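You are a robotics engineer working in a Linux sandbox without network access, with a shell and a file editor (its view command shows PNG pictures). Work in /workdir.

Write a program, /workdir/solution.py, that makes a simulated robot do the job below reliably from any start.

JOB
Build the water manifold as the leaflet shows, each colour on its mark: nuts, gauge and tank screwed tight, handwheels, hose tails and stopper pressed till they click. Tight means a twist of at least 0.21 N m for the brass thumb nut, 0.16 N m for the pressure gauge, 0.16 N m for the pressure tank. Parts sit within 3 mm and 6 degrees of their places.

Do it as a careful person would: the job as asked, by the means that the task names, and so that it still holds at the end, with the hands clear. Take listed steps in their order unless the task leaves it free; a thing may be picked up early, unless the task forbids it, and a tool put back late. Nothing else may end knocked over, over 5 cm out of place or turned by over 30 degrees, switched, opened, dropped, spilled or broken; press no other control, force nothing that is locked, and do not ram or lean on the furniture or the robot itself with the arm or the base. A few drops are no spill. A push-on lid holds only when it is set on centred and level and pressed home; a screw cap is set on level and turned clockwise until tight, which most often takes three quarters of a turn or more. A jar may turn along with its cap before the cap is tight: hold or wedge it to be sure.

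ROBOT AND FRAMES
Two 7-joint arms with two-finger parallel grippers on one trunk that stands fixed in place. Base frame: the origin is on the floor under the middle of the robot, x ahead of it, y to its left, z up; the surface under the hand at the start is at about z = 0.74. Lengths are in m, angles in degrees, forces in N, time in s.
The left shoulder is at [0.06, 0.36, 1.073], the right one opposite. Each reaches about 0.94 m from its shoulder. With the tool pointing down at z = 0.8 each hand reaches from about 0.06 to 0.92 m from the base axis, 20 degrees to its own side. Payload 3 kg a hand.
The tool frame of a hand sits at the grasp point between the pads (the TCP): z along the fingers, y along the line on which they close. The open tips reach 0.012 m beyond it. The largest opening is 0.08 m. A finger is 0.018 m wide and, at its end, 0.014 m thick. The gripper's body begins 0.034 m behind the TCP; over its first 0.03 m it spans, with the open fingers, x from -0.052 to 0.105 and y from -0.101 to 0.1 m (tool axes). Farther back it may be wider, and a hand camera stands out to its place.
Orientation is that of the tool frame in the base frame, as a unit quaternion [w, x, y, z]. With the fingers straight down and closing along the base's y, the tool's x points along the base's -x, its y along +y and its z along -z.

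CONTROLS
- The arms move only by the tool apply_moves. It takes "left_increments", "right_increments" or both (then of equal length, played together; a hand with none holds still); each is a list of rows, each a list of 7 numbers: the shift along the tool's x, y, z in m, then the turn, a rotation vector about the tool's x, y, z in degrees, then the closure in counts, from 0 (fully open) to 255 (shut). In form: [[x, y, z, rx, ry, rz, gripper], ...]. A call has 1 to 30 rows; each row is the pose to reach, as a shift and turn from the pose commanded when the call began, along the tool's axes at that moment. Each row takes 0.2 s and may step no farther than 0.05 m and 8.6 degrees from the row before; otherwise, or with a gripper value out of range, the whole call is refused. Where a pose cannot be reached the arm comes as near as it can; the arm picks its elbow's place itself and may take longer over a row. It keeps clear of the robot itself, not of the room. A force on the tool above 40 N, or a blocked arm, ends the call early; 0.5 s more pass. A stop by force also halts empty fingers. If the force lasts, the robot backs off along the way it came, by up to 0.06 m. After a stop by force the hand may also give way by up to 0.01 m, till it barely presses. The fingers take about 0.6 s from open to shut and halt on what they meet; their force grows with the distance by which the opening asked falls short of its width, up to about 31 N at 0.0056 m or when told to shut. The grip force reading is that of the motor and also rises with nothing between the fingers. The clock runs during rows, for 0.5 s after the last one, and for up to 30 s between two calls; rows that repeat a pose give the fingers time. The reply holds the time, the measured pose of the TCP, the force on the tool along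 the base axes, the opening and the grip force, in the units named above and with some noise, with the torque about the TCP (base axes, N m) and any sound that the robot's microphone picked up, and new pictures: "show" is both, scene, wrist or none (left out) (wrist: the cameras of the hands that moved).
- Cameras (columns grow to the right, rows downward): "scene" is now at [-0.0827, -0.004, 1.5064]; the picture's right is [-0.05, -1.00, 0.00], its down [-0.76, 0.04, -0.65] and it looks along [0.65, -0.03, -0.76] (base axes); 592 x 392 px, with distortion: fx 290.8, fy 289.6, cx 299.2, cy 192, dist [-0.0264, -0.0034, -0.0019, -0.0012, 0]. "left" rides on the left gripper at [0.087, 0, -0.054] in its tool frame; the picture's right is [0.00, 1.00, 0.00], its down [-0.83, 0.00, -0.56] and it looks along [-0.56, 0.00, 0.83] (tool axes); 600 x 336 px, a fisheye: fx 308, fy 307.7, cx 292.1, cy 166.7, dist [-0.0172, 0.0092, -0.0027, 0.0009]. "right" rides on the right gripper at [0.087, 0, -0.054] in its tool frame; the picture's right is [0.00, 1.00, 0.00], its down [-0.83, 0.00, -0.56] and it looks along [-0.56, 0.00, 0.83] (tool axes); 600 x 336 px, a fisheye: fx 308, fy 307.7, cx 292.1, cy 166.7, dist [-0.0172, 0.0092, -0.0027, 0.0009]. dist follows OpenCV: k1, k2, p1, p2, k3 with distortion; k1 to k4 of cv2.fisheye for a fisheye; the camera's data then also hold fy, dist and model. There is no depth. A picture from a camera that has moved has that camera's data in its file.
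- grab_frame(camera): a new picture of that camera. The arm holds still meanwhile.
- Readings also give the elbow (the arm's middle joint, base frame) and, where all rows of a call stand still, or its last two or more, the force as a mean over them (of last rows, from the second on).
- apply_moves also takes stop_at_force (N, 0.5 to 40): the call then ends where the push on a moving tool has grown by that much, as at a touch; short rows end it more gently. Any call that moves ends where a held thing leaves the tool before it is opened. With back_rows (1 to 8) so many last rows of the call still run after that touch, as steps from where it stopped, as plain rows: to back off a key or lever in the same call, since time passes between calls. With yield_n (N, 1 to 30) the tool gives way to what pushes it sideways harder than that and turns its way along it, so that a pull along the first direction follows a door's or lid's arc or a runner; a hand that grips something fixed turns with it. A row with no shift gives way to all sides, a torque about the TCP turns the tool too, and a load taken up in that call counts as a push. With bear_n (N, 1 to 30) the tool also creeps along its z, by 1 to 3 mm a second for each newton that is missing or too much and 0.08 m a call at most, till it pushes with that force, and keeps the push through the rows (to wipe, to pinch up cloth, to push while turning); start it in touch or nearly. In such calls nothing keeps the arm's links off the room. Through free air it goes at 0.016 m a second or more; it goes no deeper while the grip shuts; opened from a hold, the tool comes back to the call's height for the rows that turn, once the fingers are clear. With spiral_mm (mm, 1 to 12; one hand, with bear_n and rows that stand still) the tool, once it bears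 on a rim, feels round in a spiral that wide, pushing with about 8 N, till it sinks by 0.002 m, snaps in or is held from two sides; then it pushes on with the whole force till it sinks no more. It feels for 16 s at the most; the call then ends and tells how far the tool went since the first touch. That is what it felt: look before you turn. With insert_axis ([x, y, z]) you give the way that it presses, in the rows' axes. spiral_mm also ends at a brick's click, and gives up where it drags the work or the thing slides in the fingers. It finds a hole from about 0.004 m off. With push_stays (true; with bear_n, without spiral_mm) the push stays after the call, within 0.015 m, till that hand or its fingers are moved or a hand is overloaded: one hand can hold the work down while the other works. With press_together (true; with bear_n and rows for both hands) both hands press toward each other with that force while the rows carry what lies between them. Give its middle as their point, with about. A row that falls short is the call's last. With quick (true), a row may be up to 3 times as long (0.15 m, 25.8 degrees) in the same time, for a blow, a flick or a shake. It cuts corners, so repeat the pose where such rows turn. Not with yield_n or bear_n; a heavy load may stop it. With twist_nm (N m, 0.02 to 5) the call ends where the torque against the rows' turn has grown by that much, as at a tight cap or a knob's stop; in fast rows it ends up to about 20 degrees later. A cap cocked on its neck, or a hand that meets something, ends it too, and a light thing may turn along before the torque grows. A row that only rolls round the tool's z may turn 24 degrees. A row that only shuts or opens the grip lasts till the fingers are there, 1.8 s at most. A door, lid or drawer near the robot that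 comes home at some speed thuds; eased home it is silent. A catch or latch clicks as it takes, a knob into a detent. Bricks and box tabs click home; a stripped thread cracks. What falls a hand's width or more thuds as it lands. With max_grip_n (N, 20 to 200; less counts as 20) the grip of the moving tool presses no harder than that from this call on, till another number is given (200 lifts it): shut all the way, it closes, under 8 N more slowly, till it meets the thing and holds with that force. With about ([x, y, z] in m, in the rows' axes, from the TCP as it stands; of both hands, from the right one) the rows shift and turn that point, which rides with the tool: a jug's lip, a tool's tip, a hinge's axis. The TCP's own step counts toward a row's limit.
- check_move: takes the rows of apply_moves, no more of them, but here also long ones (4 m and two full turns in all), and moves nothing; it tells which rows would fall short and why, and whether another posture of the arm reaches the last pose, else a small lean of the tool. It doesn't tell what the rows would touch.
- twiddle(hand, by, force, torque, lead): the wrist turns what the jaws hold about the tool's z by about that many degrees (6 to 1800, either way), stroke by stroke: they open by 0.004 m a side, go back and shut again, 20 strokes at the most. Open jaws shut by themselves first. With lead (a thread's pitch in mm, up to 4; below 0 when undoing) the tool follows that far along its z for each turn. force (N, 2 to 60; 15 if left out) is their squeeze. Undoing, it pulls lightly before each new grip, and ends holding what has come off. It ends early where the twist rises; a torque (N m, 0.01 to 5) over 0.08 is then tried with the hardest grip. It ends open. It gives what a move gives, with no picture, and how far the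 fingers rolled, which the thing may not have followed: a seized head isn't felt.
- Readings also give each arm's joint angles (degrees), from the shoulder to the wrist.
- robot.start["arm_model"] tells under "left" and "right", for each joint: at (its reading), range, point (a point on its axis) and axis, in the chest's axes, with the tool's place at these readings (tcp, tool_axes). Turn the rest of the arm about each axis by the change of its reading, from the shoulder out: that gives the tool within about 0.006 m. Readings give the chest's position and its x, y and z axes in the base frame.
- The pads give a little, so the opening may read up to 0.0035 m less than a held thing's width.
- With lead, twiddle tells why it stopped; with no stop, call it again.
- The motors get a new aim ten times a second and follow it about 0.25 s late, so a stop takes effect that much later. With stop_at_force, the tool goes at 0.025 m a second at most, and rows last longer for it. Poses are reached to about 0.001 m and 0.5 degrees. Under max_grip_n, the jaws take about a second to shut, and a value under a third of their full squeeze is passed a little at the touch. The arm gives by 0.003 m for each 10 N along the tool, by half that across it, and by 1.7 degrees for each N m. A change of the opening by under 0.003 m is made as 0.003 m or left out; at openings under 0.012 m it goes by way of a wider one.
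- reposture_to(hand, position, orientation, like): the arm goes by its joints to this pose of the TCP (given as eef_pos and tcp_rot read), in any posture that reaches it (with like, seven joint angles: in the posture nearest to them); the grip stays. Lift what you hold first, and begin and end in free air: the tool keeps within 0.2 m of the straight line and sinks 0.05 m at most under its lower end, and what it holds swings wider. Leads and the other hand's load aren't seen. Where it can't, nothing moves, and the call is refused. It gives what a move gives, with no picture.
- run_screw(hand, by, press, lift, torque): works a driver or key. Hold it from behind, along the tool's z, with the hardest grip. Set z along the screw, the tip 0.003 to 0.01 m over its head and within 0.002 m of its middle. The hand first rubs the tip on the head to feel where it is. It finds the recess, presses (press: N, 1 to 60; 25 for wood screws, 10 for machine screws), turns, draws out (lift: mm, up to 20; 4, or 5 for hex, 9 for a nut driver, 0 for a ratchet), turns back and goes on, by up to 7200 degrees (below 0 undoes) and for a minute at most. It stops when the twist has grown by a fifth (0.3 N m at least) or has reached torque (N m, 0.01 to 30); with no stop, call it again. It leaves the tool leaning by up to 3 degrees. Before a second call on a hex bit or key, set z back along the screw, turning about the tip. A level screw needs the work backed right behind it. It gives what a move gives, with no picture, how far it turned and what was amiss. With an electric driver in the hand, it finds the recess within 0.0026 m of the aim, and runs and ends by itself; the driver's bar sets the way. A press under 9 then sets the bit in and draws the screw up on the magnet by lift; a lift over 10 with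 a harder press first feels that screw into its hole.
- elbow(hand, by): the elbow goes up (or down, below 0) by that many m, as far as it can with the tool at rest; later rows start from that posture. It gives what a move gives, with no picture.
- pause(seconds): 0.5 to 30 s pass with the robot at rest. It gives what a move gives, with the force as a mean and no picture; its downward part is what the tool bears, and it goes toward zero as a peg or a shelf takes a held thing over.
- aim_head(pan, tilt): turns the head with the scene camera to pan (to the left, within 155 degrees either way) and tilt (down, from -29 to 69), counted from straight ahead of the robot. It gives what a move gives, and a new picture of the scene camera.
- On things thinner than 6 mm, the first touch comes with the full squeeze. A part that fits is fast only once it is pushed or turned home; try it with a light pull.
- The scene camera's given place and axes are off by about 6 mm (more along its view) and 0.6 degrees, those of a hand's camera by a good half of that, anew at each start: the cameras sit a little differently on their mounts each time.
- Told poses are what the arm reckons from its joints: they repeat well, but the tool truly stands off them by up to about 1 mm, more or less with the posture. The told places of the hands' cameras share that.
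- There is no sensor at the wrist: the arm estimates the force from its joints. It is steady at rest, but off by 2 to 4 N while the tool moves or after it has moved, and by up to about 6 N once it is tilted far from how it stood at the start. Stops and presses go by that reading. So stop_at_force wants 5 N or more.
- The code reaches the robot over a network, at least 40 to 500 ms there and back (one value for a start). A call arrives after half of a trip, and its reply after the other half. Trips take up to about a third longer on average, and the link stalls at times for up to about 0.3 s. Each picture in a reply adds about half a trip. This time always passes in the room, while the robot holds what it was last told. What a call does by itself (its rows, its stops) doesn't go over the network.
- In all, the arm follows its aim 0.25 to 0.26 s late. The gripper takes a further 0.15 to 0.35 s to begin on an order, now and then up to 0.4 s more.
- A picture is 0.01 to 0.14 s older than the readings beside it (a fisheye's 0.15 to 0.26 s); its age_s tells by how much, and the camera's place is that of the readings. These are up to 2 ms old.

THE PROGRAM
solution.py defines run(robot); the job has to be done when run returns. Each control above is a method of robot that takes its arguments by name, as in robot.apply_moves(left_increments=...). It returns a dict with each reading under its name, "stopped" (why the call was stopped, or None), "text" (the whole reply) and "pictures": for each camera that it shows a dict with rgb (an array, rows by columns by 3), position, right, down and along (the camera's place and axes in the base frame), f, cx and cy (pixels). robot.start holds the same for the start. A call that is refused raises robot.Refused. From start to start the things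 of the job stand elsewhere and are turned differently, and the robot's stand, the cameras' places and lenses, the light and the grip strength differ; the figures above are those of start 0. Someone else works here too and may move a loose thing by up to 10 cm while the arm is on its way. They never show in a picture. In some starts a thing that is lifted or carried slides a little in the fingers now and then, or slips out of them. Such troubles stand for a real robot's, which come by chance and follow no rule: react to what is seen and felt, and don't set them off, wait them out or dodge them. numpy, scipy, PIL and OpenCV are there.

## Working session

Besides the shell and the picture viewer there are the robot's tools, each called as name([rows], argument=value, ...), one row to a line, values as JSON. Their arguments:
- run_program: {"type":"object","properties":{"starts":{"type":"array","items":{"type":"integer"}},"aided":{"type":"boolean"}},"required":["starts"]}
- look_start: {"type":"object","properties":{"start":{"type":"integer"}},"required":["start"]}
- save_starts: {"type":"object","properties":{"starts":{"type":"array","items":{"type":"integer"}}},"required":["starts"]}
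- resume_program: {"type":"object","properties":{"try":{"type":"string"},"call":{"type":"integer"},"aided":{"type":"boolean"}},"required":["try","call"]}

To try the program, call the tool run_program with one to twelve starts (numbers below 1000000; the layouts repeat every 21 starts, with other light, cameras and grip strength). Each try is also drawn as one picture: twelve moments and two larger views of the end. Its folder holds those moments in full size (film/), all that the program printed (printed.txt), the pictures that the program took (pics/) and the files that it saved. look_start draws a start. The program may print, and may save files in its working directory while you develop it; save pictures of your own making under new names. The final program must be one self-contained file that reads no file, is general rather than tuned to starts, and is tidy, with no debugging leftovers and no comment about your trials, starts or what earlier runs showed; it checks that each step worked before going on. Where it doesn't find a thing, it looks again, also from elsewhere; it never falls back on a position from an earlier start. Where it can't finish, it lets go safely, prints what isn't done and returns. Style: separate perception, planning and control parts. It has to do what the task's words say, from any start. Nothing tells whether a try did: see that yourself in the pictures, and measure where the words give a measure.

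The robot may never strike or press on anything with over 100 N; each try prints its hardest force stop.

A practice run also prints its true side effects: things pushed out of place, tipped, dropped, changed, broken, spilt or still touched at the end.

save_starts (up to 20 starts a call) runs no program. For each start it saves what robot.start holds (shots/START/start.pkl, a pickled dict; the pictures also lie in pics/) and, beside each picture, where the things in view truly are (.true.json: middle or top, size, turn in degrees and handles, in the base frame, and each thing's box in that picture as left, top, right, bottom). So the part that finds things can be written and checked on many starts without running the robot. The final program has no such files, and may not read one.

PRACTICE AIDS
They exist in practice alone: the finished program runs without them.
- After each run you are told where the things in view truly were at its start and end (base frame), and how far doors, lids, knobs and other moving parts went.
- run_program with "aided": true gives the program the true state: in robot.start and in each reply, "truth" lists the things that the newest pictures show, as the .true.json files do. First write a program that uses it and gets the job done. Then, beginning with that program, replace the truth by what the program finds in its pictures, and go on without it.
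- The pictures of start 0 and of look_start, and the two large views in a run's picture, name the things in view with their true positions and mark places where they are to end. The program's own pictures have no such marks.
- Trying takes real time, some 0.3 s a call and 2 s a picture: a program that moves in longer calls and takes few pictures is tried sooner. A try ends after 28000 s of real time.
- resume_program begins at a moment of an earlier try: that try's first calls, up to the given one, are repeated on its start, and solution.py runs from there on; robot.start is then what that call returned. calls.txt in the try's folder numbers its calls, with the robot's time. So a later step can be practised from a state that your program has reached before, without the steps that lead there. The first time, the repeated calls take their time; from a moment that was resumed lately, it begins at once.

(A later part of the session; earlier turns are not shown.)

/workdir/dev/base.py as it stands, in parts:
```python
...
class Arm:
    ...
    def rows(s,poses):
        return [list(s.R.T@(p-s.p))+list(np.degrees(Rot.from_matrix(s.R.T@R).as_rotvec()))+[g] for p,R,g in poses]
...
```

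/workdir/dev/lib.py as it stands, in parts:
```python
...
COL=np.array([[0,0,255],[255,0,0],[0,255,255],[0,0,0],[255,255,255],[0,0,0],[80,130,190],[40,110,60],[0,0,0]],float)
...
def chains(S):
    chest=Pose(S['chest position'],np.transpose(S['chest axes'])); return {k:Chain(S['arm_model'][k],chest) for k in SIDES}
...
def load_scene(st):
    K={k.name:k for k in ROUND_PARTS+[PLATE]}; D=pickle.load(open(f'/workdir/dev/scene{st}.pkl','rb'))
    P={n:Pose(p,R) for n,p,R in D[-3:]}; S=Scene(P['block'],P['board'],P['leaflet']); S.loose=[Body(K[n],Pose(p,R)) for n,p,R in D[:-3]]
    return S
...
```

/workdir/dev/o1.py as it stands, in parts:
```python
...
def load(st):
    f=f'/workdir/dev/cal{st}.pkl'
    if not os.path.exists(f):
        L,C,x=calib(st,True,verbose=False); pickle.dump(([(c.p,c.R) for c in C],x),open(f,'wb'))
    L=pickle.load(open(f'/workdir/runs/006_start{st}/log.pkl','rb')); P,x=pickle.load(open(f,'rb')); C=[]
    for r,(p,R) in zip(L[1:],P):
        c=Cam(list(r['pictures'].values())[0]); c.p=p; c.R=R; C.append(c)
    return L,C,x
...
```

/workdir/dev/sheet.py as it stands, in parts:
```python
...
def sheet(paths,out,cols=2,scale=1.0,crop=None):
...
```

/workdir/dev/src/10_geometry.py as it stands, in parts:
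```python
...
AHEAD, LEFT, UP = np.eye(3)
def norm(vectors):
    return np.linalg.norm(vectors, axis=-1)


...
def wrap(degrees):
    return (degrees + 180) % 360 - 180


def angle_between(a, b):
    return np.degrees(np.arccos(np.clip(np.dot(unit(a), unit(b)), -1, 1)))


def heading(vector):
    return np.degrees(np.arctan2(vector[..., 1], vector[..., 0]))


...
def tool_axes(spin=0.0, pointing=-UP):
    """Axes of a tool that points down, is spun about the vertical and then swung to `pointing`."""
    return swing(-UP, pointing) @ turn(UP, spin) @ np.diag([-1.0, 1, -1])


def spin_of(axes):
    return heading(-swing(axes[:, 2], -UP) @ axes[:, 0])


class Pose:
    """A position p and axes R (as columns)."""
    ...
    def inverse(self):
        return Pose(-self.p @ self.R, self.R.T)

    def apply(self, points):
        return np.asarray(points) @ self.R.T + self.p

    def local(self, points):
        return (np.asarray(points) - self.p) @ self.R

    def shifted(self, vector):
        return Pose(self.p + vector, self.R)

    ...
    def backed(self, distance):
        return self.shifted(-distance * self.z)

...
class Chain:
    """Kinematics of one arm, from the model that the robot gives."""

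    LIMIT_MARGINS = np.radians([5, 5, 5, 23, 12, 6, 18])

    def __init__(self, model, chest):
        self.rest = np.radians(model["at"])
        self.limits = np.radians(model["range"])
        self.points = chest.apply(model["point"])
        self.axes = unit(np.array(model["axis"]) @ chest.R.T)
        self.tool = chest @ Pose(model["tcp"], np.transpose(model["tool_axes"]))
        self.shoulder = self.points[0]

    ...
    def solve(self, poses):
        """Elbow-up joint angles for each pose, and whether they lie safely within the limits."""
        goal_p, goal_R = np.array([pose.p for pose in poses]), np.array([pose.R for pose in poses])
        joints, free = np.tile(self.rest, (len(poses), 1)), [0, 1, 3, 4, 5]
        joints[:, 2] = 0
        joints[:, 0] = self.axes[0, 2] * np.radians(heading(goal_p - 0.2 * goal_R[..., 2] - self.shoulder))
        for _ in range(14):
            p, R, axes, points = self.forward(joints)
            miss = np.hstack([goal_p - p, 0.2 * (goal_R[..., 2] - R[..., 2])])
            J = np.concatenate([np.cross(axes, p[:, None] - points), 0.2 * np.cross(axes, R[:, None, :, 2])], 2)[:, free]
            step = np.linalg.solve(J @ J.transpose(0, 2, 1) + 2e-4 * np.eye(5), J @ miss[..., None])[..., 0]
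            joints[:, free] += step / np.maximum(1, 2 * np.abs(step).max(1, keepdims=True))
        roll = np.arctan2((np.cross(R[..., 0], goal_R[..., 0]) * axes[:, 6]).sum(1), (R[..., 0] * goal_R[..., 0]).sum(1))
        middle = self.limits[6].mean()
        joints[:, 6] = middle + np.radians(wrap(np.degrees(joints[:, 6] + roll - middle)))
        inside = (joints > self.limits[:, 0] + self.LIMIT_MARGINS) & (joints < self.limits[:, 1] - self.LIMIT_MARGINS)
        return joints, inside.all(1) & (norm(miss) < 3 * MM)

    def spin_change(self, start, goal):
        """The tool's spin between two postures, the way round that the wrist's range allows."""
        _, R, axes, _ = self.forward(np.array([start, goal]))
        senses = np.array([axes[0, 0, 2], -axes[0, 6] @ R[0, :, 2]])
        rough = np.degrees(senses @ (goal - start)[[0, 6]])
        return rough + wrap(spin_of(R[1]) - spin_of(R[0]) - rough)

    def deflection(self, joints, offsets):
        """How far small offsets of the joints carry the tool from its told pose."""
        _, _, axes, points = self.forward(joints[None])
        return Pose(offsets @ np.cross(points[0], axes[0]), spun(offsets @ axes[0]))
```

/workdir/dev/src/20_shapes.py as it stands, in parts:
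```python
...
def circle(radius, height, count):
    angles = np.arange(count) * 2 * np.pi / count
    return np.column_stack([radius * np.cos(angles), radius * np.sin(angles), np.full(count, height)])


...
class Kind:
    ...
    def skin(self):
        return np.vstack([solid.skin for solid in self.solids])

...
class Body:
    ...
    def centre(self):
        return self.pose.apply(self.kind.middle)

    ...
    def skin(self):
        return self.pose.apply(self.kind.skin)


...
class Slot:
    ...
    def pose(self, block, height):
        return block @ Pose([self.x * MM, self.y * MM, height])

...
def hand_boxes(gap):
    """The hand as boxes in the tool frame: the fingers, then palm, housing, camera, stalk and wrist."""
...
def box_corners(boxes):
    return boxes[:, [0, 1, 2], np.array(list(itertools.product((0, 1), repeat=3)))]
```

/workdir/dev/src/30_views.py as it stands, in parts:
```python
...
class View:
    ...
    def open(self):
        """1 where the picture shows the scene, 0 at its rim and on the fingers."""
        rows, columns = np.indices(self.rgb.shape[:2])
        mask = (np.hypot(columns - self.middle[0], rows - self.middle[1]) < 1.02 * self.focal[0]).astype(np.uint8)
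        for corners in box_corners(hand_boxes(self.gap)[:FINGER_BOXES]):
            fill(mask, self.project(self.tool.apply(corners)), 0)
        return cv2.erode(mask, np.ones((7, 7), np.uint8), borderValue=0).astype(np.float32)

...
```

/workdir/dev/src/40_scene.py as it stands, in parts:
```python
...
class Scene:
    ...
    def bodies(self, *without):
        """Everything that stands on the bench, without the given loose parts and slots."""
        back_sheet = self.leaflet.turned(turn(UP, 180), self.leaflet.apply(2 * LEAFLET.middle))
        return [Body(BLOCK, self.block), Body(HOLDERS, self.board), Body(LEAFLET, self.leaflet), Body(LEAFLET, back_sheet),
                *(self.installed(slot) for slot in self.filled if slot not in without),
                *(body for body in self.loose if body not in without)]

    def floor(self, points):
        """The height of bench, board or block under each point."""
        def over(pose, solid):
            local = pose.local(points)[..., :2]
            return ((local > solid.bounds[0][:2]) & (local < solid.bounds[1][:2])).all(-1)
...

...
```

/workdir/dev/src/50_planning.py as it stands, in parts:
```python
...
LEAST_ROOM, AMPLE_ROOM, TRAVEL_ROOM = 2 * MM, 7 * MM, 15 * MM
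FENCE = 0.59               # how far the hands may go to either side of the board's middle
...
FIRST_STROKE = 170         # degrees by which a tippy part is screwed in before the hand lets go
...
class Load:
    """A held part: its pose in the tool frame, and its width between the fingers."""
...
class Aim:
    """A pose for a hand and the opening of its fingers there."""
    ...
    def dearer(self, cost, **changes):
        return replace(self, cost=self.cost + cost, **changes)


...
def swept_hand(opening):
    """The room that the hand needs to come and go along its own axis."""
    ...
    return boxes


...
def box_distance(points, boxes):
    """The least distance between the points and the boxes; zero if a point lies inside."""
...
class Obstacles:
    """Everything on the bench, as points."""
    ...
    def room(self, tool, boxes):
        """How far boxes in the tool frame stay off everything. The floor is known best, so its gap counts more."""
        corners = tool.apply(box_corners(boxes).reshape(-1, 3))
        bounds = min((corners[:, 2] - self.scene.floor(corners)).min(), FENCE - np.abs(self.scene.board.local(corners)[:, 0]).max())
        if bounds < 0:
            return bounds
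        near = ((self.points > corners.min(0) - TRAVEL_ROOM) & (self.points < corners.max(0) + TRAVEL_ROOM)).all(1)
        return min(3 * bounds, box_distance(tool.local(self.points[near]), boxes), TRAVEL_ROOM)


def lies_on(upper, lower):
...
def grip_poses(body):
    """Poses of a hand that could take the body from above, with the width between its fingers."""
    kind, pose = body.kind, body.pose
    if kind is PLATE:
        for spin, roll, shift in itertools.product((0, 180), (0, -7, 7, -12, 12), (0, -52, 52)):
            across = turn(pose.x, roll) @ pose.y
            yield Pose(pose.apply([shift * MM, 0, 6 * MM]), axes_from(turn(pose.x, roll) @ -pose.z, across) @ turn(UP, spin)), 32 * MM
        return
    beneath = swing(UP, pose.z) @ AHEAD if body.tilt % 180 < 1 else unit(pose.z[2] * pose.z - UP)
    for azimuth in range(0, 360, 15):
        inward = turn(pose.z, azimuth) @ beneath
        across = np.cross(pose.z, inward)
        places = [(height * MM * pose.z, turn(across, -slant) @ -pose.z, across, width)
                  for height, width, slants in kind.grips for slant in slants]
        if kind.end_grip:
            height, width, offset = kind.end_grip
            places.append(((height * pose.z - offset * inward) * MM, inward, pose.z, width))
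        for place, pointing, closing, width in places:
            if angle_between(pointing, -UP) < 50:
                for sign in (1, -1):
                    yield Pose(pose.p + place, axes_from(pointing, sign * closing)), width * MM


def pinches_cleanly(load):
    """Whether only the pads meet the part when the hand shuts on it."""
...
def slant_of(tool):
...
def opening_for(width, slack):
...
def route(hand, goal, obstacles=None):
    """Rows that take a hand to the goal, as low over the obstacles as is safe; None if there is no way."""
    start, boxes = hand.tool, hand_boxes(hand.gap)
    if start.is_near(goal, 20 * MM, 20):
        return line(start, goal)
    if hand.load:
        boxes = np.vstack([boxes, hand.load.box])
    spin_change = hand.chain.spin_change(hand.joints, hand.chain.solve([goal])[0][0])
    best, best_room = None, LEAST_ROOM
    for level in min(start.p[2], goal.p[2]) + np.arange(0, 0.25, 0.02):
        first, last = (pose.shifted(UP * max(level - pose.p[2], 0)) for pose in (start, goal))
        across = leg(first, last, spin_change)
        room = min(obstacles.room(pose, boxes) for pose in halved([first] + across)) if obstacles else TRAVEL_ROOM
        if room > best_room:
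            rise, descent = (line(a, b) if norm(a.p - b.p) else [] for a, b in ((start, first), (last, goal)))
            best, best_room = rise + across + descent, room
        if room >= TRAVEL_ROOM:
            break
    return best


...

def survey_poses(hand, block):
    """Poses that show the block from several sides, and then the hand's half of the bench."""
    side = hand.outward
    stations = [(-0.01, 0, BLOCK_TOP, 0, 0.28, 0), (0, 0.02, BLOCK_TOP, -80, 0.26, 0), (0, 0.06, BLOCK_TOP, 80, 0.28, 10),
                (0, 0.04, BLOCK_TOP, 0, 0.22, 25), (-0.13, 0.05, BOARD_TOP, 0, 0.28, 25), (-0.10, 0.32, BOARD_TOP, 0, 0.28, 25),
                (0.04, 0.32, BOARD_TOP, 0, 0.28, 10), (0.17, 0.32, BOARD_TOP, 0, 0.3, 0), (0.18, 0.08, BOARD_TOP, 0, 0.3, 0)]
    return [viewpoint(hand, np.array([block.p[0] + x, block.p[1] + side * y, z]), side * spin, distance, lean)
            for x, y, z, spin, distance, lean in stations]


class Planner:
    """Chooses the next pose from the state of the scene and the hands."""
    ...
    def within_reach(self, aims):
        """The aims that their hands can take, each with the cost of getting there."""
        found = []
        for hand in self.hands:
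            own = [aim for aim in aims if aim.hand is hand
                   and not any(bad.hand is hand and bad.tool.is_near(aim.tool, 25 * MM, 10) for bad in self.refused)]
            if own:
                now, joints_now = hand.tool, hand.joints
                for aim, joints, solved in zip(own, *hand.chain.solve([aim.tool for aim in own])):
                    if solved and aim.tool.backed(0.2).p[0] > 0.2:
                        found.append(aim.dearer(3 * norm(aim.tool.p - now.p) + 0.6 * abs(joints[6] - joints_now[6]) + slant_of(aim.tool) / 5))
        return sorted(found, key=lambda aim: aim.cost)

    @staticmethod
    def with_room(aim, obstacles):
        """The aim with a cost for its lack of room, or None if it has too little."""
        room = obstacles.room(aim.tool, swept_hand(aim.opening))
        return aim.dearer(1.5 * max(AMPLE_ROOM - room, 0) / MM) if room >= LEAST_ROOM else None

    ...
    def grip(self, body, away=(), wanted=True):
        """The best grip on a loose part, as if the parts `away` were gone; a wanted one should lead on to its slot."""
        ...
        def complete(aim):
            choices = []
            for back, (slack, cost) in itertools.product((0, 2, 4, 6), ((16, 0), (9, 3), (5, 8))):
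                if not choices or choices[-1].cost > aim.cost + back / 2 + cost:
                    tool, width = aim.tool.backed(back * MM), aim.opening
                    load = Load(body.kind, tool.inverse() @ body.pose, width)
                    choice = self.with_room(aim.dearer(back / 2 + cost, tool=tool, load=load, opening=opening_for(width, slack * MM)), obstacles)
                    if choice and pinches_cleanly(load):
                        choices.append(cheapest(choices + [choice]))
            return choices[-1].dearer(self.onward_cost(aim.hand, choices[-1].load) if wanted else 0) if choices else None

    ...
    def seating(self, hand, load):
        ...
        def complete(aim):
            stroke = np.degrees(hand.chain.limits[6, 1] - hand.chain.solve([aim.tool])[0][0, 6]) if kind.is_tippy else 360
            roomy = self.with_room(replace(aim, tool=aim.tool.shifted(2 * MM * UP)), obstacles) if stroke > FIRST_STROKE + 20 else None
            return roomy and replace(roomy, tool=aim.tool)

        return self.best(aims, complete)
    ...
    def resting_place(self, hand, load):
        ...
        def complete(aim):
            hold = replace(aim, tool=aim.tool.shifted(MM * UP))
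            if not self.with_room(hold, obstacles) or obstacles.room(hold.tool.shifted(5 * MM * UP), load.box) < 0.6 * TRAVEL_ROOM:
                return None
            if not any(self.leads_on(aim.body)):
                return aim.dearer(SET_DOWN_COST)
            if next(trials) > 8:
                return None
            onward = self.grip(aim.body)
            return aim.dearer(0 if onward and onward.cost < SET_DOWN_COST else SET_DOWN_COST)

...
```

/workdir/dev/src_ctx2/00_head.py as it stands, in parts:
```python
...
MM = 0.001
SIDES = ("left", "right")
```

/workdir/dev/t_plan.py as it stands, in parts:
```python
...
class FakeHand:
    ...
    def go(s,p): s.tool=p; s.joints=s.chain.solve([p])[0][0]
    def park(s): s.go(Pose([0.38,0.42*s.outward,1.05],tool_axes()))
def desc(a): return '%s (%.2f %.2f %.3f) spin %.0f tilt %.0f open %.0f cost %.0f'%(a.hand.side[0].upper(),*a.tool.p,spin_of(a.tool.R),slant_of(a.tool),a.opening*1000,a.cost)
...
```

```bash
cd /workdir; python3 - <<'EOF'
p='/workdir/dev/src/10_geometry.py'; s=open(p).read()
s=s.replace("    LIMIT_MARGINS = np.radians([5, 5, 5, 23, 12, 6, 18])\n","    MARGINS = np.radians([(5, -5), (5, -5), (5, -5), (23, -6), (12, -12), (6, -6), (16, -16)])\n")
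s=s.replace('''np.radians(model["range"])''','''np.radians(model["range"]) + self.MARGINS''')
s=s.replace("(joints > self.limits[:, 0] + self.LIMIT_MARGINS) & (joints < self.limits[:, 1] - self.LIMIT_MARGINS)","(joints > self.limits[:, 0]) & (joints < self.limits[:, 1])")
s=s.replace('''    def deflection(self, joints, offsets):''','''    def roll_range(self, joints):
        """How far the wrist can still roll the tool about its z: backwards (negative) and forwards."""
        return np.sort(np.degrees(self.limits[6] - joints[6]) * np.sign(self.axes[6] @ self.tool.z))

    def deflection(self, joints, offsets):''')
open(p,'w').write(s)
p='/workdir/dev/src/50_planning.py'; s=open(p).read()
s=s.replace('''            stroke = np.degrees(hand.chain.limits[6, 1] - hand.chain.solve([aim.tool])[0][0, 6]) if kind.is_tippy else 360
            roomy = self.with_room(replace(aim, tool=aim.tool.shifted(2 * MM * UP)), obstacles) if stroke > FIRST_STROKE + 20 else None
            return roomy and replace(roomy, tool=aim.tool)
''','''            if kind.is_tippy and hand.chain.roll_range(hand.chain.solve([aim.tool])[0][0])[1] < FIRST_STROKE:
                return None
            return self.with_room(aim, obstacles, 2 * MM)
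''')
s=s.replace('''    def with_room(aim, obstacles):
        """The aim with a cost for its lack of room, or None if it has too little."""
        room = obstacles.room(aim.tool, swept_hand(aim.opening))''','''    def with_room(aim, obstacles, short=0.0):
        """The aim with a cost for its lack of room, or None if it has too little; the hand may stop a little short."""
        room = obstacles.room(aim.tool.shifted(short * UP), swept_hand(aim.opening))''')
s=s.replace('''                    if solved and aim.tool.backed(0.2).p[0] > 0.2:
                        found.append(aim.dearer(3 * norm(aim.tool.p - now.p) + 0.6 * abs(joints[6] - joints_now[6]) + slant_of(aim.tool) / 5))''','''                    wrist = aim.tool.backed(0.2).p
                    crossing = -hand.outward * min(wrist[1], aim.tool.p[1], key=lambda y: hand.outward * y)
                    if solved and wrist[0] > 0.2 and crossing < 0.27:
                        travel = 3 * norm(aim.tool.p - now.p) + 0.6 * abs(joints[6] - joints_now[6])
                        found.append(aim.dearer(travel + slant_of(aim.tool) / 5 + 30 * max(crossing, 0)))''')
s=s.replace('''            hold = replace(aim, tool=aim.tool.shifted(MM * UP))
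            if not self.with_room(hold, obstacles) or obstacles.room(hold.tool.shifted(5 * MM * UP), load.box) < 0.6 * TRAVEL_ROOM:
                return None''','''            around = box_distance(aim.body.pose.local(obstacles.points), np.column_stack([kind.skin.min(0), kind.skin.max(0)])[None])
            if around < TRAVEL_ROOM or not self.with_room(aim, obstacles, MM):
                return None''')
s=s.replace('''def survey_poses(''','''def parking_pose(hand):
    return Pose([0.44, 0.42 * hand.outward, 1.1], tool_axes(-20 * hand.outward))


def survey_poses(''')
open(p,'w').write(s)
p='/workdir/dev/t_plan.py'; s=open(p).read()
s=s.replace("s.go(Pose([0.38,0.42*s.outward,1.05],tool_axes()))","s.go(parking_pose(s))")
open(p,'w').write(s)
EOF
export OMP_NUM_THREADS=1; (timeout 560 python3 dev/t_plan.py q 0 1 3 4 5 6 > /tmp/a.txt 2>&1 &  timeout 560 python3 dev/t_plan.py q 7 9 10 13 15 16 > /tmp/b.txt 2>&1; wait); cat /tmp/a.txt /tmp/b.txt | cut -c1-330
```

```text
== 0
  blue hose tail   1.9s pick  t89 slant 110 R (0.55 -0.38 0.766) spin 49 tilt 21 open 28 cost 33 | over R (0.47 0.00 0.900) spin -90 tilt 55 open 22 cost 0 > L (0.47 0.04 0.919) spin -90 tilt 55 open 26 cost 0 | seat L (0.59 0.07 0.827) spin -171 tilt 0 open 26 cost 0
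  blue hose tail   5.0s pick pressure tank t92 slant 90 R (0.69 -0.35 0.774) spin 35 tilt 2 open 66 cost 4 | rest t90 R (0.49 -0.28 0.774) spin 90 tilt 0 open 60 cost 1 | pick  t89 slant 90 R (0.66 -0.37 0.765) spin -75 tilt 1 open 28 cost 30 | over R (0.47 0.00 0.900) spin 90 tilt 45 open 22 cost 0 > L (0.47 0.03 0.923) spin 90
  blanking stopper 34.1s pick  t81 slant 90 L (0.53 0.45 0.755) spin 69 tilt 9 open 28 cost 75 | rest t79 L (0.62 0.36 0.762) spin 45 tilt 11 open 22 cost 63 | pick  t79 slant 45 L (0.60 0.34 0.767) spin -135 tilt 34 open 37 cost 75 | rest t79 L (0.62 0.34 0.767) spin -135 tilt 34 open 31 cost 67 | pick  t79 slant 45 L (0.62 0.3
  blue handwheel   1.1s pick  t41 slant 0 R (0.36 -0.06 0.763) spin -179 tilt 41 open 49 cost 14 | seat R (0.53 0.02 0.847) spin 53 tilt 0 open 47 cost 1
      path leaves the reach [1 1 1 1 1 1 1 1 1 0]
      path leaves the reach [0 0 0 0 1 1 1 1 1 1 1 1 1 1 1 1]
   {'ho': 4, 'relay': 7, 'fail': ['blanking stopper'], 'rows': 561} 56s
== 1
  blue hose tail   2.1s pick  t90 slant 110 R (0.41 -0.25 0.764) spin 55 tilt 25 open 36 cost 41 | over R (0.49 0.00 0.900) spin -90 tilt 55 open 30 cost 3 > L (0.49 0.03 0.913) spin -90 tilt 55 open 26 cost 3 | seat L (0.61 0.05 0.830) spin -164 tilt 0 open 26 cost 0
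      path leaves the reach [0 0 0 0 0 1 1 1 1 1 1 1 1 1]
    [(array([0.36, 0.04, 0.75]), np.float64(78.91151565332754), np.float64(45.91508221688445))]
  blanking stopper 0.4s NO GRIP
  red handwheel    1.3s pick  t35 slant 0 L (0.38 0.15 0.762) spin 180 tilt 35 open 49 cost 14 | seat L (0.55 -0.05 0.847) spin -61 tilt 0 open 47 cost 2
   {'ho': 4, 'relay': 0, 'fail': ['blanking stopper'], 'rows': 479} 20s
== 3
  blue cartridge   0.8s pick  t82 slant 110 R (0.45 -0.40 0.760) spin 87 tilt 28 open 32 cost 40 | over R (0.42 0.00 0.950) spin -90 tilt 55 open 33 cost 2 > L (0.42 0.03 0.965) spin -90 tilt 55 open 25 cost 2 | seat L (0.43 0.07 0.820) spin -166 tilt 0 open 25 cost 1
      path leaves the reach [1 1 1 1 0 0 0 0 0 0 0 0 0 0 0 0]
      path leaves the reach [0 0 0 0 0 0 0 0 1 1 1 1 1 1 1 1 1 1 1 1 1 1 1]
  red cartridge    0.9s pick  t0 slant 25 L (0.32 0.43 0.794) spin -30 tilt 25 open 27 cost 20 | seat L (0.43 -0.04 0.820) spin -180 tilt 25 open 25 cost 8
      path leaves the reach [1 1 1 1 1 1 1 0 0 0 0 0 0 0]
      path leaves the reach [0 0 0 0 0 1 1 1 1 1 1 1 1 1 1]
      path leaves the reach [1 1 1 1 1 1 0 0 0 1]
      path leaves the reach [0 0 0 0 0 0 0 1 1 1]
  blue hose tail   3.7s pick  t89 slant 90 R (0.32 -0.15 0.764) spin 37 tilt 1 open 78 cost 67 | rest t90 R (0.31 -0.14 0.765) spin 0 tilt 0 open 72 cost 0 | pick  t90 slant 70 R (0.31 -0.12 0.765) spin -90 tilt 20 open 28 cost 38 | over R (0.42 0.00 0.900) spin 90 tilt 35 open 22 cost 9 > L (0.42 0.03 0.929) spin -90 tilt 35 op
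    [(array([0.31, 0.32, 0.76]), np.float64(80.62749301323626), np.float64(2.5777840241987215))]
  blanking stopper 0.3s NO GRIP
      path leaves the reach [1 1 1 1 1 1 1 0]
      path leaves the reach [0 0 1 1 1 1 1 1 1 1 1 1 1]
      path leaves the reach [1 1 1 0 0 0 0 0 0]
      path leaves the reach [0 0 0 0 0 0 1 1 1 1 1 1]
  red handwheel    0.5s pick  t18 slant 25 L (0.26 0.28 0.762) spin 38 tilt 13 open 49 cost 23 | seat L (0.43 -0.04 0.847) spin 43 tilt 25 open 47 cost 8
      path leaves the reach [1 1 0 0 0 0 1 1 1 1 1 1 1 1 1 1]
   {'ho': 5, 'relay': 1, 'fail': ['blanking stopper'], 'rows': 529} 23s
== 4
      NO ROUTE
      NO ROUTE
      NO ROUTE
      NO ROUTE
    [(array([0.41, 0.03, 0.75]), np.float64(89.48121622909346), np.float64(-92.39966106462951))]
  red hose tail    1.3s NO GRIP
      path leaves the reach [1 1 0 1 1 1 1 1 1 1 1 1 1 1 1 1]
  blue handwheel   0.7s pick  t35 slant 25 R (0.41 -0.41 0.763) spin 14 tilt 13 open 49 cost 21 | seat R (0.58 -0.08 0.845) spin 84 tilt 25 open 47 cost 6
      NO ROUTE
      NO ROUTE
  pressure tank    8.0s pick  t90 slant 90 R (0.74 -0.12 0.772) spin 50 tilt 0 open 66 cost 63 | rest t90 R (0.54 0.16 0.774) spin 90 tilt 0 open 60 cost 6 | pick  t90 slant 90 L (0.54 0.16 0.774) spin -90 tilt 0 open 66 cost 26 | over L (0.50 0.00 0.900) spin -90 tilt 45 open 60 cost 0 > R (0.50 -0.02 0.921) spin -90 tilt 45 op
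   {'ho': 5, 'relay': 1, 'fail': ['route', 'route', 'route', 'route', 'red hose tail', 'route', 'route'], 'rows': 451} 26s
== 5
  blue hose tail   3.9s pick  t90 slant 90 R (0.35 -0.33 0.765) spin -5 tilt 15 open 78 cost 79 | rest t90 R (0.45 -0.29 0.765) spin 0 tilt 0 open 72 cost 0 | pick  t90 slant 90 R (0.45 -0.28 0.765) spin -90 tilt 0 open 36 cost 29 | over R (0.43 0.00 0.900) spin 90 tilt 45 open 30 cost 3 > L (0.43 0.02 0.916) spin 90 tilt 45 ope
    [(array([ 0.31, -0.39,  0.75]), np.float64(97.08219829732467), np.float64(-133.39937693818294))]
  blue hose tail   0.6s NO GRIP
Traceback (most recent call last):
  File "/workdir/dev/t_plan.py", line 55, in <module>
    print('==',st); t=time.time(); print('  ',simulate(S,H,sys.argv[1]=='v'),'%.0fs'%(time.time()-t))
                                              ~~~~~~~~^^^^^^^^^^^^^^^^^^^^^^
  File "/workdir/dev/t_plan.py", line 40, in simulate
    log.append('over '+desc(m[0])+' > '+desc(m[1])); travel(h,m[0].tool); travel(m[1].hand,m[1].tool.backed(0.05)); h.load=None; h.park(); m[1].hand.load=m[1].load; m[1].hand.go(m[1].tool); m[1].hand.gap=m[1].load.width; stats['ho']+=1
                                                     ~~~~~~^^^^^^^^^^^^^
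  File "/workdir/dev/t_plan.py", line 19, in travel
    assert r[-1].is_near(goal,1e-6,0.01)
           ~~~~~~~~~~~~~^^^^^^^^^^^^^^^^
AssertionError
== 7
  blue cartridge   1.2s pick  t83 slant 110 R (0.52 -0.50 0.756) spin 61 tilt 27 open 32 cost 42 | over R (0.50 0.00 0.900) spin -90 tilt 55 open 33 cost 0 > L (0.50 0.03 0.917) spin -90 tilt 55 open 25 cost 0 | seat L (0.58 -0.03 0.820) spin 179 tilt 0 open 25 cost 1
      NO ROUTE
    [(array([0.4 , 0.11, 0.75]), np.float64(90.19638167542959), np.float64(136.07347368292733))]
  red hose tail    0.8s NO GRIP
  blanking stopper 36.1s pick  t76 slant 45 L (0.70 0.34 0.768) spin -23 tilt 31 open 37 cost 80 | rest t79 L (0.66 0.33 0.767) spin -0 tilt 34 open 31 cost 67 | pick  t79 slant 45 L (0.66 0.33 0.767) spin -0 tilt 34 open 37 cost 81 | rest t79 L (0.66 0.33 0.767) spin -0 tilt 34 open 31 cost 67 | pick  t79 slant 45 L (0.66 0.33 
      path leaves the reach [1 1 0 1 1 1 1 1 1 1 1 1 1 1 1 1]
  blue handwheel   0.8s pick  t39 slant 25 R (0.41 -0.33 0.763) spin 15 tilt 16 open 49 cost 22 | seat R (0.58 -0.03 0.847) spin -48 tilt 25 open 47 cost 7
  red handwheel    1.6s pick  t37 slant 0 L (0.41 0.06 0.763) spin 177 tilt 37 open 49 cost 15 | seat L (0.58 -0.14 0.847) spin -66 tilt 0 open 47 cost 5
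  pressure tank    4.6s pick  t92 slant 110 R (0.80 -0.08 0.768) spin 134 tilt 23 open 66 cost 33 | over R (0.50 0.00 0.900) spin -90 tilt 55 open 60 cost 0 > L (0.50 0.03 0.914) spin -90 tilt 55 open 64 cost 0 | seat L (0.64 -0.19 0.881) spin -66 tilt 0 open 64 cost 8
   {'ho': 4, 'relay': 6, 'fail': ['route', 'red hose tail', 'blanking stopper'], 'rows': 527} 58s
== 9
      NO ROUTE
      NO ROUTE
      NO ROUTE
      path leaves the reach [1 1 1 1 1 1 1 1 1 1 1 0]
      path leaves the reach [0 1 1 1 1 1 1 1 1 1 1 1 1 1 1 1 1 1 1]
      NO ROUTE
  red hose tail    4.8s pick  t90 slant 90 L (0.57 0.06 0.763) spin -32 tilt 0 open 78 cost 70 | rest t90 L (0.54 0.06 0.763) spin -45 tilt 0 open 72 cost 0 | pick  t90 slant 90 L (0.56 0.08 0.763) spin -135 tilt 0 open 28 cost 27 | over L (0.50 0.00 0.900) spin -90 tilt 45 open 22 cost 0 > R (0.50 -0.03 0.925) spin -90 tilt 45 
    [(array([0.72, 0.29, 0.75]), np.float64(76.69883732605378), np.float64(159.3612013687577))]
  blanking stopper 0.5s NO GRIP
      NO ROUTE
  red handwheel    0.6s pick  t40 slant 25 L (0.77 0.23 0.762) spin -12 tilt 17 open 49 cost 22 | seat L (0.58 -0.25 0.847) spin -59 tilt 25 open 47 cost 14
    [(array([ 0.79, -0.1 ,  0.75]), np.float64(78.739278107829), np.float64(4.324245498731633))]
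  pressure gauge   0.9s NO GRIP
  pressure tank    15.8s pick  t91 slant 90 R (0.74 -0.23 0.774) spin 132 tilt 1 open 66 cost 64 | rest t90 R (0.55 -0.45 0.774) spin 90 tilt 0 open 60 cost 61 | pick  t90 slant 90 R (0.55 -0.45 0.774) spin 90 tilt 0 open 66 cost 62 | rest t90 R (0.55 -0.45 0.774) spin 90 tilt 0 open 60 cost 60 | pick  t90 slant 90 R (0.55 -0.45
   {'ho': 3, 'relay': 7, 'fail': ['route', 'route', 'route', 'route', 'blanking stopper', 'route', 'pressure gauge', 'pressure tank'], 'rows': 391} 36s
== 10
    [(array([0.51, 0.39, 0.76]), np.float64(82.0093193821554), np.float64(75.35042198238848))]
  red cartridge    0.5s NO GRIP
  blue hose tail   1.8s pick  t90 slant 90 R (0.60 -0.35 0.763) spin 158 tilt 0 open 21 cost 34 | over R (0.47 0.00 0.900) spin 90 tilt 45 open 22 cost 0 > L (0.47 0.03 0.925) spin 90 tilt 45 open 26 cost 0 | seat L (0.59 0.02 0.827) spin 15 tilt 0 open 26 cost 1
  blue hose tail   3.0s pick  t90 slant 90 R (0.36 -0.34 0.755) spin -7 tilt 15 open 78 cost 79 | rest t90 R (0.46 -0.39 0.765) spin 0 tilt 0 open 72 cost 0 | pick  t90 slant 90 R (0.46 -0.37 0.763) spin -90 tilt 0 open 28 cost 28 | over R (0.47 0.00 0.900) spin 90 tilt 45 open 22 cost 0 > L (0.47 0.03 0.925) spin 90 tilt 45 ope
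  blanking stopper 48.5s pick  t79 slant 45 L (0.51 0.21 0.767) spin 19 tilt 34 open 37 cost 78 | rest t79 L (0.47 0.20 0.767) spin 135 tilt 34 open 31 cost 67 | pick  t79 slant 45 L (0.47 0.20 0.767) spin 135 tilt 34 open 37 cost 73 | rest t79 L (0.48 0.20 0.767) spin 45 tilt 34 open 31 cost 67 | pick  t79 slant 45 L (0.48 0.20
   {'ho': 5, 'relay': 7, 'fail': ['red cartridge', 'blanking stopper'], 'rows': 572} 71s
== 13
      NO ROUTE
      NO ROUTE
      NO ROUTE
      NO ROUTE
  blue hose tail   6.3s pick  t89 slant 90 R (0.52 -0.49 0.765) spin 6 tilt 1 open 78 cost 72 | rest t90 R (0.44 -0.16 0.765) spin 45 tilt 0 open 72 cost 1 | pick  t90 slant 90 R (0.45 -0.17 0.765) spin 135 tilt 0 open 28 cost 26 | over R (0.47 0.00 0.900) spin 90 tilt 45 open 22 cost 0 > L (0.47 0.03 0.923) spin 90 tilt 45 open
      NO ROUTE
  blanking stopper 1.0s pick  t55 slant 25 L (0.69 0.19 0.768) spin -169 tilt 30 open 37 cost 22 | seat L (0.58 -0.07 0.818) spin -100 tilt 25 open 35 cost 9
      NO ROUTE
  red handwheel    1.6s pick  t22 slant 0 L (0.36 -0.00 0.762) spin -167 tilt 22 open 49 cost 11 | seat L (0.64 -0.08 0.847) spin -83 tilt 0 open 47 cost 3
  pressure gauge   2.6s pick  t0 slant 0 L (0.77 0.10 0.787) spin -60 tilt 0 open 57 cost 65 | rest t0 L (0.64 0.17 0.796) spin -45 tilt 0 open 51 cost 1 | pick  t0 slant 0 R (0.64 0.17 0.796) spin 75 tilt 0 open 57 cost 12 | seat R (0.54 -0.28 0.843) spin 80 tilt 0 open 55 cost 2
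      NO ROUTE
   {'ho': 4, 'relay': 2, 'fail': ['route', 'route', 'route', 'route', 'route', 'route', 'route'], 'rows': 441} 27s
== 15
      path leaves the reach [1 1 1 1 1 0]
      path leaves the reach [0 0 1 1 1 1 1 1 1 1 1]
      NO ROUTE
      NO ROUTE
      path leaves the reach [1 1 1 0 0 0 0 0 0 0 0 0 0 0 0 0 0 0 0 1 1]
      NO ROUTE
  thumb nut        9.7s pick  t174 slant 155 R (0.32 -0.37 0.760) spin 7 tilt 28 open 45 cost 73 | rest t180 R (0.36 -0.22 0.764) spin -180 tilt 25 open 39 cost 36 | pick  t180 slant 180 L (0.36 -0.22 0.764) spin -30 tilt 0 open 45 cost 35 | over L (0.42 0.00 0.950) spin -90 tilt 90 open 39 cost 2 > R (0.42 -0.01 0.950) spin -0 
      NO ROUTE
  blue hose tail   2.9s pick  t89 slant 90 R (0.45 -0.54 0.765) spin 20 tilt 1 open 21 cost 32 | over R (0.42 0.00 0.900) spin 90 tilt 45 open 22 cost 0 > L (0.42 0.03 0.923) spin 90 tilt 45 open 26 cost 0 | seat L (0.54 -0.08 0.827) spin 7 tilt 0 open 26 cost 3
      NO ROUTE
  blue hose tail   3.6s pick  t89 slant 70 R (0.79 -0.49 0.757) spin 94 tilt 19 open 36 cost 74 | rest t90 R (0.44 -0.42 0.765) spin 90 tilt 20 open 30 cost 5 | pick  t90 slant 110 R (0.44 -0.40 0.765) spin 90 tilt 20 open 28 cost 35 | over R (0.42 0.00 0.900) spin -90 tilt 55 open 22 cost 0 > L (0.42 0.04 0.919) spin -90 tilt 5
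      NO ROUTE
  blanking stopper 47.8s pick red handwheel t0 slant 0 L (0.52 0.24 0.764) spin -90 tilt 0 open 49 cost 6 | rest t0 L (0.46 0.21 0.762) spin -90 tilt 0 open 43 cost 0 | pick  t79 slant 45 R (0.59 0.25 0.766) spin -171 tilt 34 open 37 cost 91 | rest t79 R (0.63 -0.02 0.767) spin -45 tilt 34 open 31 cost 69 | pick  t79 slant 45 R 
      path leaves the reach [1 1 1 1 1 1 1 1 0 0 0 1]
      path leaves the reach [1 1 0 0 0 1 1 1 1 1 1 1 1]
      NO ROUTE
      path leaves the reach [1 1 1 1 0 0 0 0 0 0 0 0 0 0 0 0 0 0 0 0 0 0 0 0]
      path leaves the reach [0 0 1 1 1 1 0 0 0 1 1 1 1 1 1 1 1 1 1]
  red handwheel    0.9s pick  t40 slant 25 R (0.31 -0.08 0.763) spin -13 tilt 17 open 49 cost 21 | seat R (0.48 -0.23 0.846) spin 138 tilt 25 open 47 cost 7
      NO ROUTE
  pressure tank    17.4s pick  t92 slant 90 R (0.59 -0.38 0.772) spin 115 tilt 2 open 66 cost 63 | rest t90 R (0.44 -0.46 0.774) spin 90 tilt 0 open 60 cost 61 | pick  t90 slant 90 R (0.44 -0.46 0.774) spin 90 tilt 0 open 66 cost 62 | rest t90 R (0.44 -0.46 0.774) spin 90 tilt 0 open 60 cost 60 | pick  t90 slant 90 R (0.44 -0.46
   {'ho': 4, 'relay': 14, 'fail': ['route', 'route', 'route', 'route', 'route', 'route', 'blanking stopper', 'route', 'route', 'pressure tank'], 'rows': 558} 92s
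== 16
      path leaves the reach [1 1 1 1 1 1 0 0 0 0]
      path leaves the reach [0 0 0 0 1 1 1 1 1 1 1]
  thumb nut        1.5s pick  t0 slant 25 R (0.31 -0.41 0.766) spin 75 tilt 25 open 45 cost 19 | seat R (0.41 -0.16 0.835) spin 60 tilt 25 open 43 cost 6
  blue hose tail   2.6s pick  t91 slant 90 R (0.48 -0.31 0.764) spin 75 tilt 1 open 21 cost 33 | over R (0.42 0.00 0.950) spin 90 tilt 45 open 22 cost 2 > L (0.42 0.03 0.975) spin 90 tilt 45 open 26 cost 2 | seat L (0.47 0.05 0.827) spin 27 tilt 0 open 26 cost 1
  blue hose tail   1.2s pick  t89 slant 90 R (0.45 -0.39 0.763) spin -1 tilt 1 open 17 cost 42 | over R (0.42 0.00 0.950) spin 90 tilt 45 open 22 cost 2 > L (0.42 0.03 0.975) spin 90 tilt 45 open 26 cost 2 | seat L (0.47 0.00 0.827) spin 19 tilt 0 open 26 cost 0
      path leaves the reach [1 1 1 1 1 1 1 1 0 0]
      path leaves the reach [1 1 1 0 1 1 1 1 1 1 1 1 1]
    [(array([0.28, 0.36, 0.76]), np.float64(78.62135312108369), np.float64(137.14339243562821))]
  blanking stopper 0.1s NO GRIP
      NO ROUTE
  blue handwheel   1.4s pick  t41 slant 25 R (0.50 -0.46 0.763) spin -75 tilt 18 open 49 cost 25 | seat R (0.41 -0.00 0.847) spin 50 tilt 25 open 47 cost 6
      path leaves the reach [1 1 1 1 1 1 0 0 0 0]
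      path leaves the reach [0 0 0 1 1 1 1 1 1 1]
  red handwheel    1.7s pick  t0 slant 25 L (0.34 0.27 0.768) spin -75 tilt 25 open 49 cost 21 | seat L (0.42 -0.10 0.847) spin 45 tilt 25 open 47 cost 10
   {'ho': 6, 'relay': 0, 'fail': ['blanking stopper', 'route'], 'rows': 522} 27s
```

```bash
cd /workdir; python3 - <<'EOF'
p='/workdir/dev/src/10_geometry.py'; s=open(p).read()
a=s.index('    def spin_change'); b=s.index('    def roll_range')
s=s[:a]+'''    def spin_change(self, joints, start, goal):
        """The tool's spin from its present pose to a goal, the way round that the wrist's range allows."""
        senses = np.array([self.axes[0, 2], -np.sign(self.axes[6] @ self.tool.z)])
        rough = np.degrees(senses @ (self.solve([goal])[0][0] - joints)[[0, 6]] + self.axes[0, 2] * -joints[2])
        return rough + wrap(spin_of(goal.R) - spin_of(start.R) - rough)

'''+s[b:]
s=s.replace("(23, -6)","(23, -4)")
open(p,'w').write(s)
p='/workdir/dev/src/50_planning.py'; s=open(p).read()
s=s.replace("hand.chain.spin_change(hand.joints, hand.chain.solve([goal])[0][0])","hand.chain.spin_change(hand.joints, start, goal)")
s=s.replace('''        bounds = min((corners[:, 2] - self.scene.floor(corners)).min(), FENCE - np.abs(self.scene.board.local(corners)[:, 0]).max())
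''','''        fenced = corners[(corners[:, 2] < 1.05) | (np.abs(corners[:, 1]) > 0.55)]
        bounds = min((corners[:, 2] - self.scene.floor(corners)).min(), FENCE - np.abs(self.scene.board.local(fenced)[:, 0]).max(initial=0))
''')
s=s.replace('''                  for height, width, slants in kind.grips for slant in slants]
        if kind.end_grip:
            height, width, offset = kind.end_grip
            places.append(((height * pose.z - offset * inward) * MM, inward, pose.z, width))''','''                  for height, width, slants in kind.grips for slant in {*slants, np.clip(round(body.tilt), min(slants), max(slants))}]
        if kind.end_grip:
            height, width, offset = kind.end_grip
            places += [((height * pose.z - offset * inward + aside * across) * MM, inward, pose.z, width) for aside in (0, -4, 4)]''')
s=s.replace("if solved and wrist[0] > 0.2 and crossing < 0.27:","if solved and wrist[0] > 0.2 and norm((wrist - hand.chain.shoulder)[:2]) > 0.32 and crossing < 0.27:")
s=s.replace("itertools.product((0, 2, 4, 6), (","itertools.product((0, 2, 4, 6, 7.5), (")
s=s.replace("if choice and pinches_cleanly(load):","if choice and pinches_cleanly(load) and obstacles.room(tool, hand_boxes(width)[:FINGER_BOXES]) > MM:")
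open(p,'w').write(s)
EOF
cat > dev/t_why.py <<'EOF'
exec(open('/workdir/dev/t_plan.py').read().split("if __name__")[0])
import collections
def setup(st,upto):
    S=load_scene(st); C=chains(pickle.load(open(f'/workdir/shots/{st}/start.pkl','rb'))); H=[FakeHand(k,C[k]) for k in SIDES]
    for slot in SLOTS:
        if upto in slot.kind.name: break
        S.filled.append(slot); S.loose.remove(next(b for b in S.loose if b.kind is slot.kind))
    return S,H,Planner(S,H)
def top(S,body,tools=(),half=0.13,size=400):
    im=np.full((size,size,3),90,np.uint8); c=body.centre
    def uv(p): return np.column_stack([size/2-(p[:,1]-c[1])/half*size/2,size/2-(p[:,0]-c[0])/half*size/2]).astype(int)
    for b in S.bodies()+[Body(BOARD_RIM,S.board)]:
        for so in b.kind.solids:
            P=b.pose.apply(so.skin); P=P[P[:,2]<0.86]
            for u,v in uv(P): 
                if 0<=u<size and 0<=v<size: cv2.circle(im,(u,v),1,[int(x) for x in COL[so.colour]] if so.colour!=GREY else (200,200,200),-1)
    for t,o in tools:
        for cs in box_corners(hand_boxes(o)[[0,3,6,10]]): cv2.polylines(im,[cv2.convexHull(uv(t.apply(cs)).astype(np.int32))],True,(0,255,0))
    return im
def why(S,H,P,body):
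    print(body.kind.name,body.centre,'tilt %.0f yaw %.0f'%(body.tilt,heading(body.pose.z)),'low %.1f'%((body.skin[:,2]-S.floor(body.skin)).min()*1000),'under',[o.kind.name for o in S.loose if o is not body and lies_on(o,body)])
    O=Obstacles(S,body); aims=[Aim(h,t,w) for t,w in grip_poses(body) for h in H]; R=P.within_reach(aims); print('  poses',len(aims),'in reach',len(R)); rows=[]
    for a in R:
        best=max((O.room(a.tool.backed(b*MM),swept_hand(opening_for(a.opening,5*MM))),b) for b in (0,2,4,6,7.5)); t=a.tool.backed(best[1]*MM); load=Load(body.kind,t.inverse()@body.pose,a.opening)
        rows.append((best[0],a.hand.side[0],round(angle_between(load.pose.z,-UP)),round(slant_of(t)),round(a.opening*1000),best[1],pinches_cleanly(load),round(O.room(t,hand_boxes(a.opening)[:6])*1000,1),t))
    rows.sort(key=lambda r:-r[0])
    for r in [r for r in rows if r[6]][:3]+[r for r in rows if not r[6]][:2]: print('   room %.1f'%(r[0]*1000),*r[1:8])
    g=P.grip(body); print('  ->',g and desc(g))
    return top(S,body,[(g.tool,g.opening)] if g else [])
if __name__=='__main__':
    ims=[]
    for st,name,p in eval(sys.argv[1]):
        S,H,P=setup(st,name); S0=load_scene(st); b=min((b for b in S.loose if name in b.kind.name),key=lambda b:norm(b.centre[:2]-p)); print('==',st,end=' '); ims.append(why(S,H,P,b))
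    sheet(ims,'/workdir/v/a.png',4)
EOF
export OMP_NUM_THREADS=1; python3 dev/t_why.py "[(1,'stopper',(0.36,0.04)),(3,'stopper',(0.3,0.3)),(4,'red hose',(0.4,0)),(5,'blue hose',(0.31,-0.39)),(7,'red hose',(0.4,0.1)),(9,'stopper',(0.7,0.3)),(9,'gauge',(0.7,0)),(10,'red cart',(0.51,0.39)),(16,'stopper',(0.3,0.3)),(6,'tank',(0.8,0)),(0,'stopper',(0.5,0.4)),(7,'stopper',(0.5,0.4))]"
```

```text
== 1 blanking stopper [0.36 0.04 0.75] tilt 79 yaw 46 low -1.0 under []
  poses 208 in reach 155
   room 6.0 l 79 0 12 7.5 True 6.0
   room 6.0 l 79 0 12 7.5 True 6.0
   room 6.0 r 79 0 12 7.5 True 6.0
  -> L (0.36 0.03 0.754) spin 46 tilt 0 open 28 cost 33
== 3 blanking stopper [0.31 0.32 0.76] tilt 81 yaw 3 low -0.5 under []
  poses 212 in reach 10
   room 0.0 l 45 36 21 7.5 True 0.0
   room -3.5 l 45 38 21 7.5 True -2.9
   room -3.5 l 45 38 21 7.5 True -2.9
  -> None
== 4 red hose tail [0.41 0.03 0.75] tilt 89 yaw -92 low 0.3 under []
  poses 360 in reach 269
   room 5.7 l 90 1 62 7.5 True 5.8
   room 5.7 l 90 1 62 7.5 True 5.8
   room 5.7 r 90 1 62 7.5 True 5.8
  -> L (0.41 0.03 0.755) spin -2 tilt 1 open 78 cost 69
== 5 blue hose tail [ 0.31 -0.39  0.75] tilt 97 yaw -133 low -5.3 under []
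  poses 332 in reach 46
   room -7.0 r 130 36 12 7.5 True -7.7
   room -9.5 r 130 33 12 7.5 True -9.5
   room -11.1 r 130 33 20 7.5 True -11.1
  -> None
== 7 red hose tail [0.4  0.11 0.75] tilt 90 yaw 136 low 0.3 under []
  poses 304 in reach 244
   room 2.8 r 45 45 12 7.5 True 2.8
   room 0.0 l 70 20 20 7.5 True 0.0
   room 0.0 l 70 20 12 7.5 True 0.0
  -> R (0.38 0.12 0.756) spin 136 tilt 45 open 28 cost 91
== 9 blanking stopper [0.72 0.29 0.75] tilt 77 yaw 159 low -3.6 under []
  poses 216 in reach 85
   room -0.5 l 77 0 12 7.5 True -0.5
   room -1.5 l 70 7 12 7.5 True -1.5
   room -2.4 l 90 13 12 7.5 True -2.4
   room -145.6 l 70 44 12 0 False -18.5
  -> None
== 9 pressure gauge [ 0.79 -0.1   0.75] tilt 79 yaw 4 low -8.2 under []
  poses 312 in reach 121
   room 3.0 r 110 31 17 7.5 True 3.0
   room 3.0 l 110 31 17 7.5 True 3.0
   room 0.7 r 110 31 17 7.5 True 0.7
   room 5.1 r 70 9 17 7.5 False 5.7
   room 2.7 r 70 9 17 7.5 False 9.7
  -> R (0.78 -0.10 0.756) spin -176 tilt 31 open 33 cost 41
== 10 red cartridge [0.51 0.39 0.76] tilt 82 yaw 75 low 1.7 under []
  poses 220 in reach 80
   room 5.6 l 82 15 23 7.5 True 5.1
   room 5.6 l 82 15 23 7.5 True 5.1
   room 4.8 l 90 17 23 7.5 True 4.7
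   room -14.4 l 70 31 23 0 False -9.6
   room -20.1 l 70 12 23 0 False -4.2
  -> L (0.51 0.38 0.762) spin 73 tilt 15 open 39 cost 37
== 16 blanking stopper [0.28 0.36 0.76] tilt 79 yaw 137 low 0.7 under []
  poses 208 in reach 11
   room -3.8 l 90 46 38 7.5 True -3.3
   room -5.8 l 110 35 12 7.5 True -5.1
   room -6.6 l 90 46 38 7.5 True -6.1
  -> None
== 6 pressure tank [ 0.82 -0.2   0.76] tilt 90 yaw 88 low -1.9 under []
  poses 200 in reach 44
   room 15.0 r 90 15 69 7.5 True 15.0
   room 15.0 r 90 30 69 7.5 True 15.0
   room 15.0 r 90 30 69 7.5 True 15.0
  -> R (0.81 -0.19 0.785) spin -2 tilt 0 open 80 cost 65
== 0 blanking stopper [0.52 0.44 0.75] tilt 81 yaw -111 low 1.3 under []
  poses 212 in reach 81
   room 13.8 l 81 0 12 7.5 True 13.8
   room 13.8 l 81 0 12 7.5 True 13.8
   room 9.7 l 90 9 12 7.5 True 9.7
   room -125.3 l 130 49 12 0 False -5.5
   room -145.7 l 130 49 12 0 False -5.5
  -> L (0.53 0.44 0.755) spin -111 tilt 0 open 28 cost 32
== 7 blanking stopper [0.68 0.34 0.76] tilt 76 yaw -23 low -0.5 under []
  poses 216 in reach 79
   room 5.9 l 45 31 21 7.5 True 6.6
   room 2.6 l 76 0 12 7.5 True 2.6
   room 1.9 l 70 6 12 7.5 True 1.9
   room -15.8 l 70 29 12 0 False -13.4
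  -> L (0.67 0.35 0.764) spin -23 tilt 0 open 28 cost 77
```

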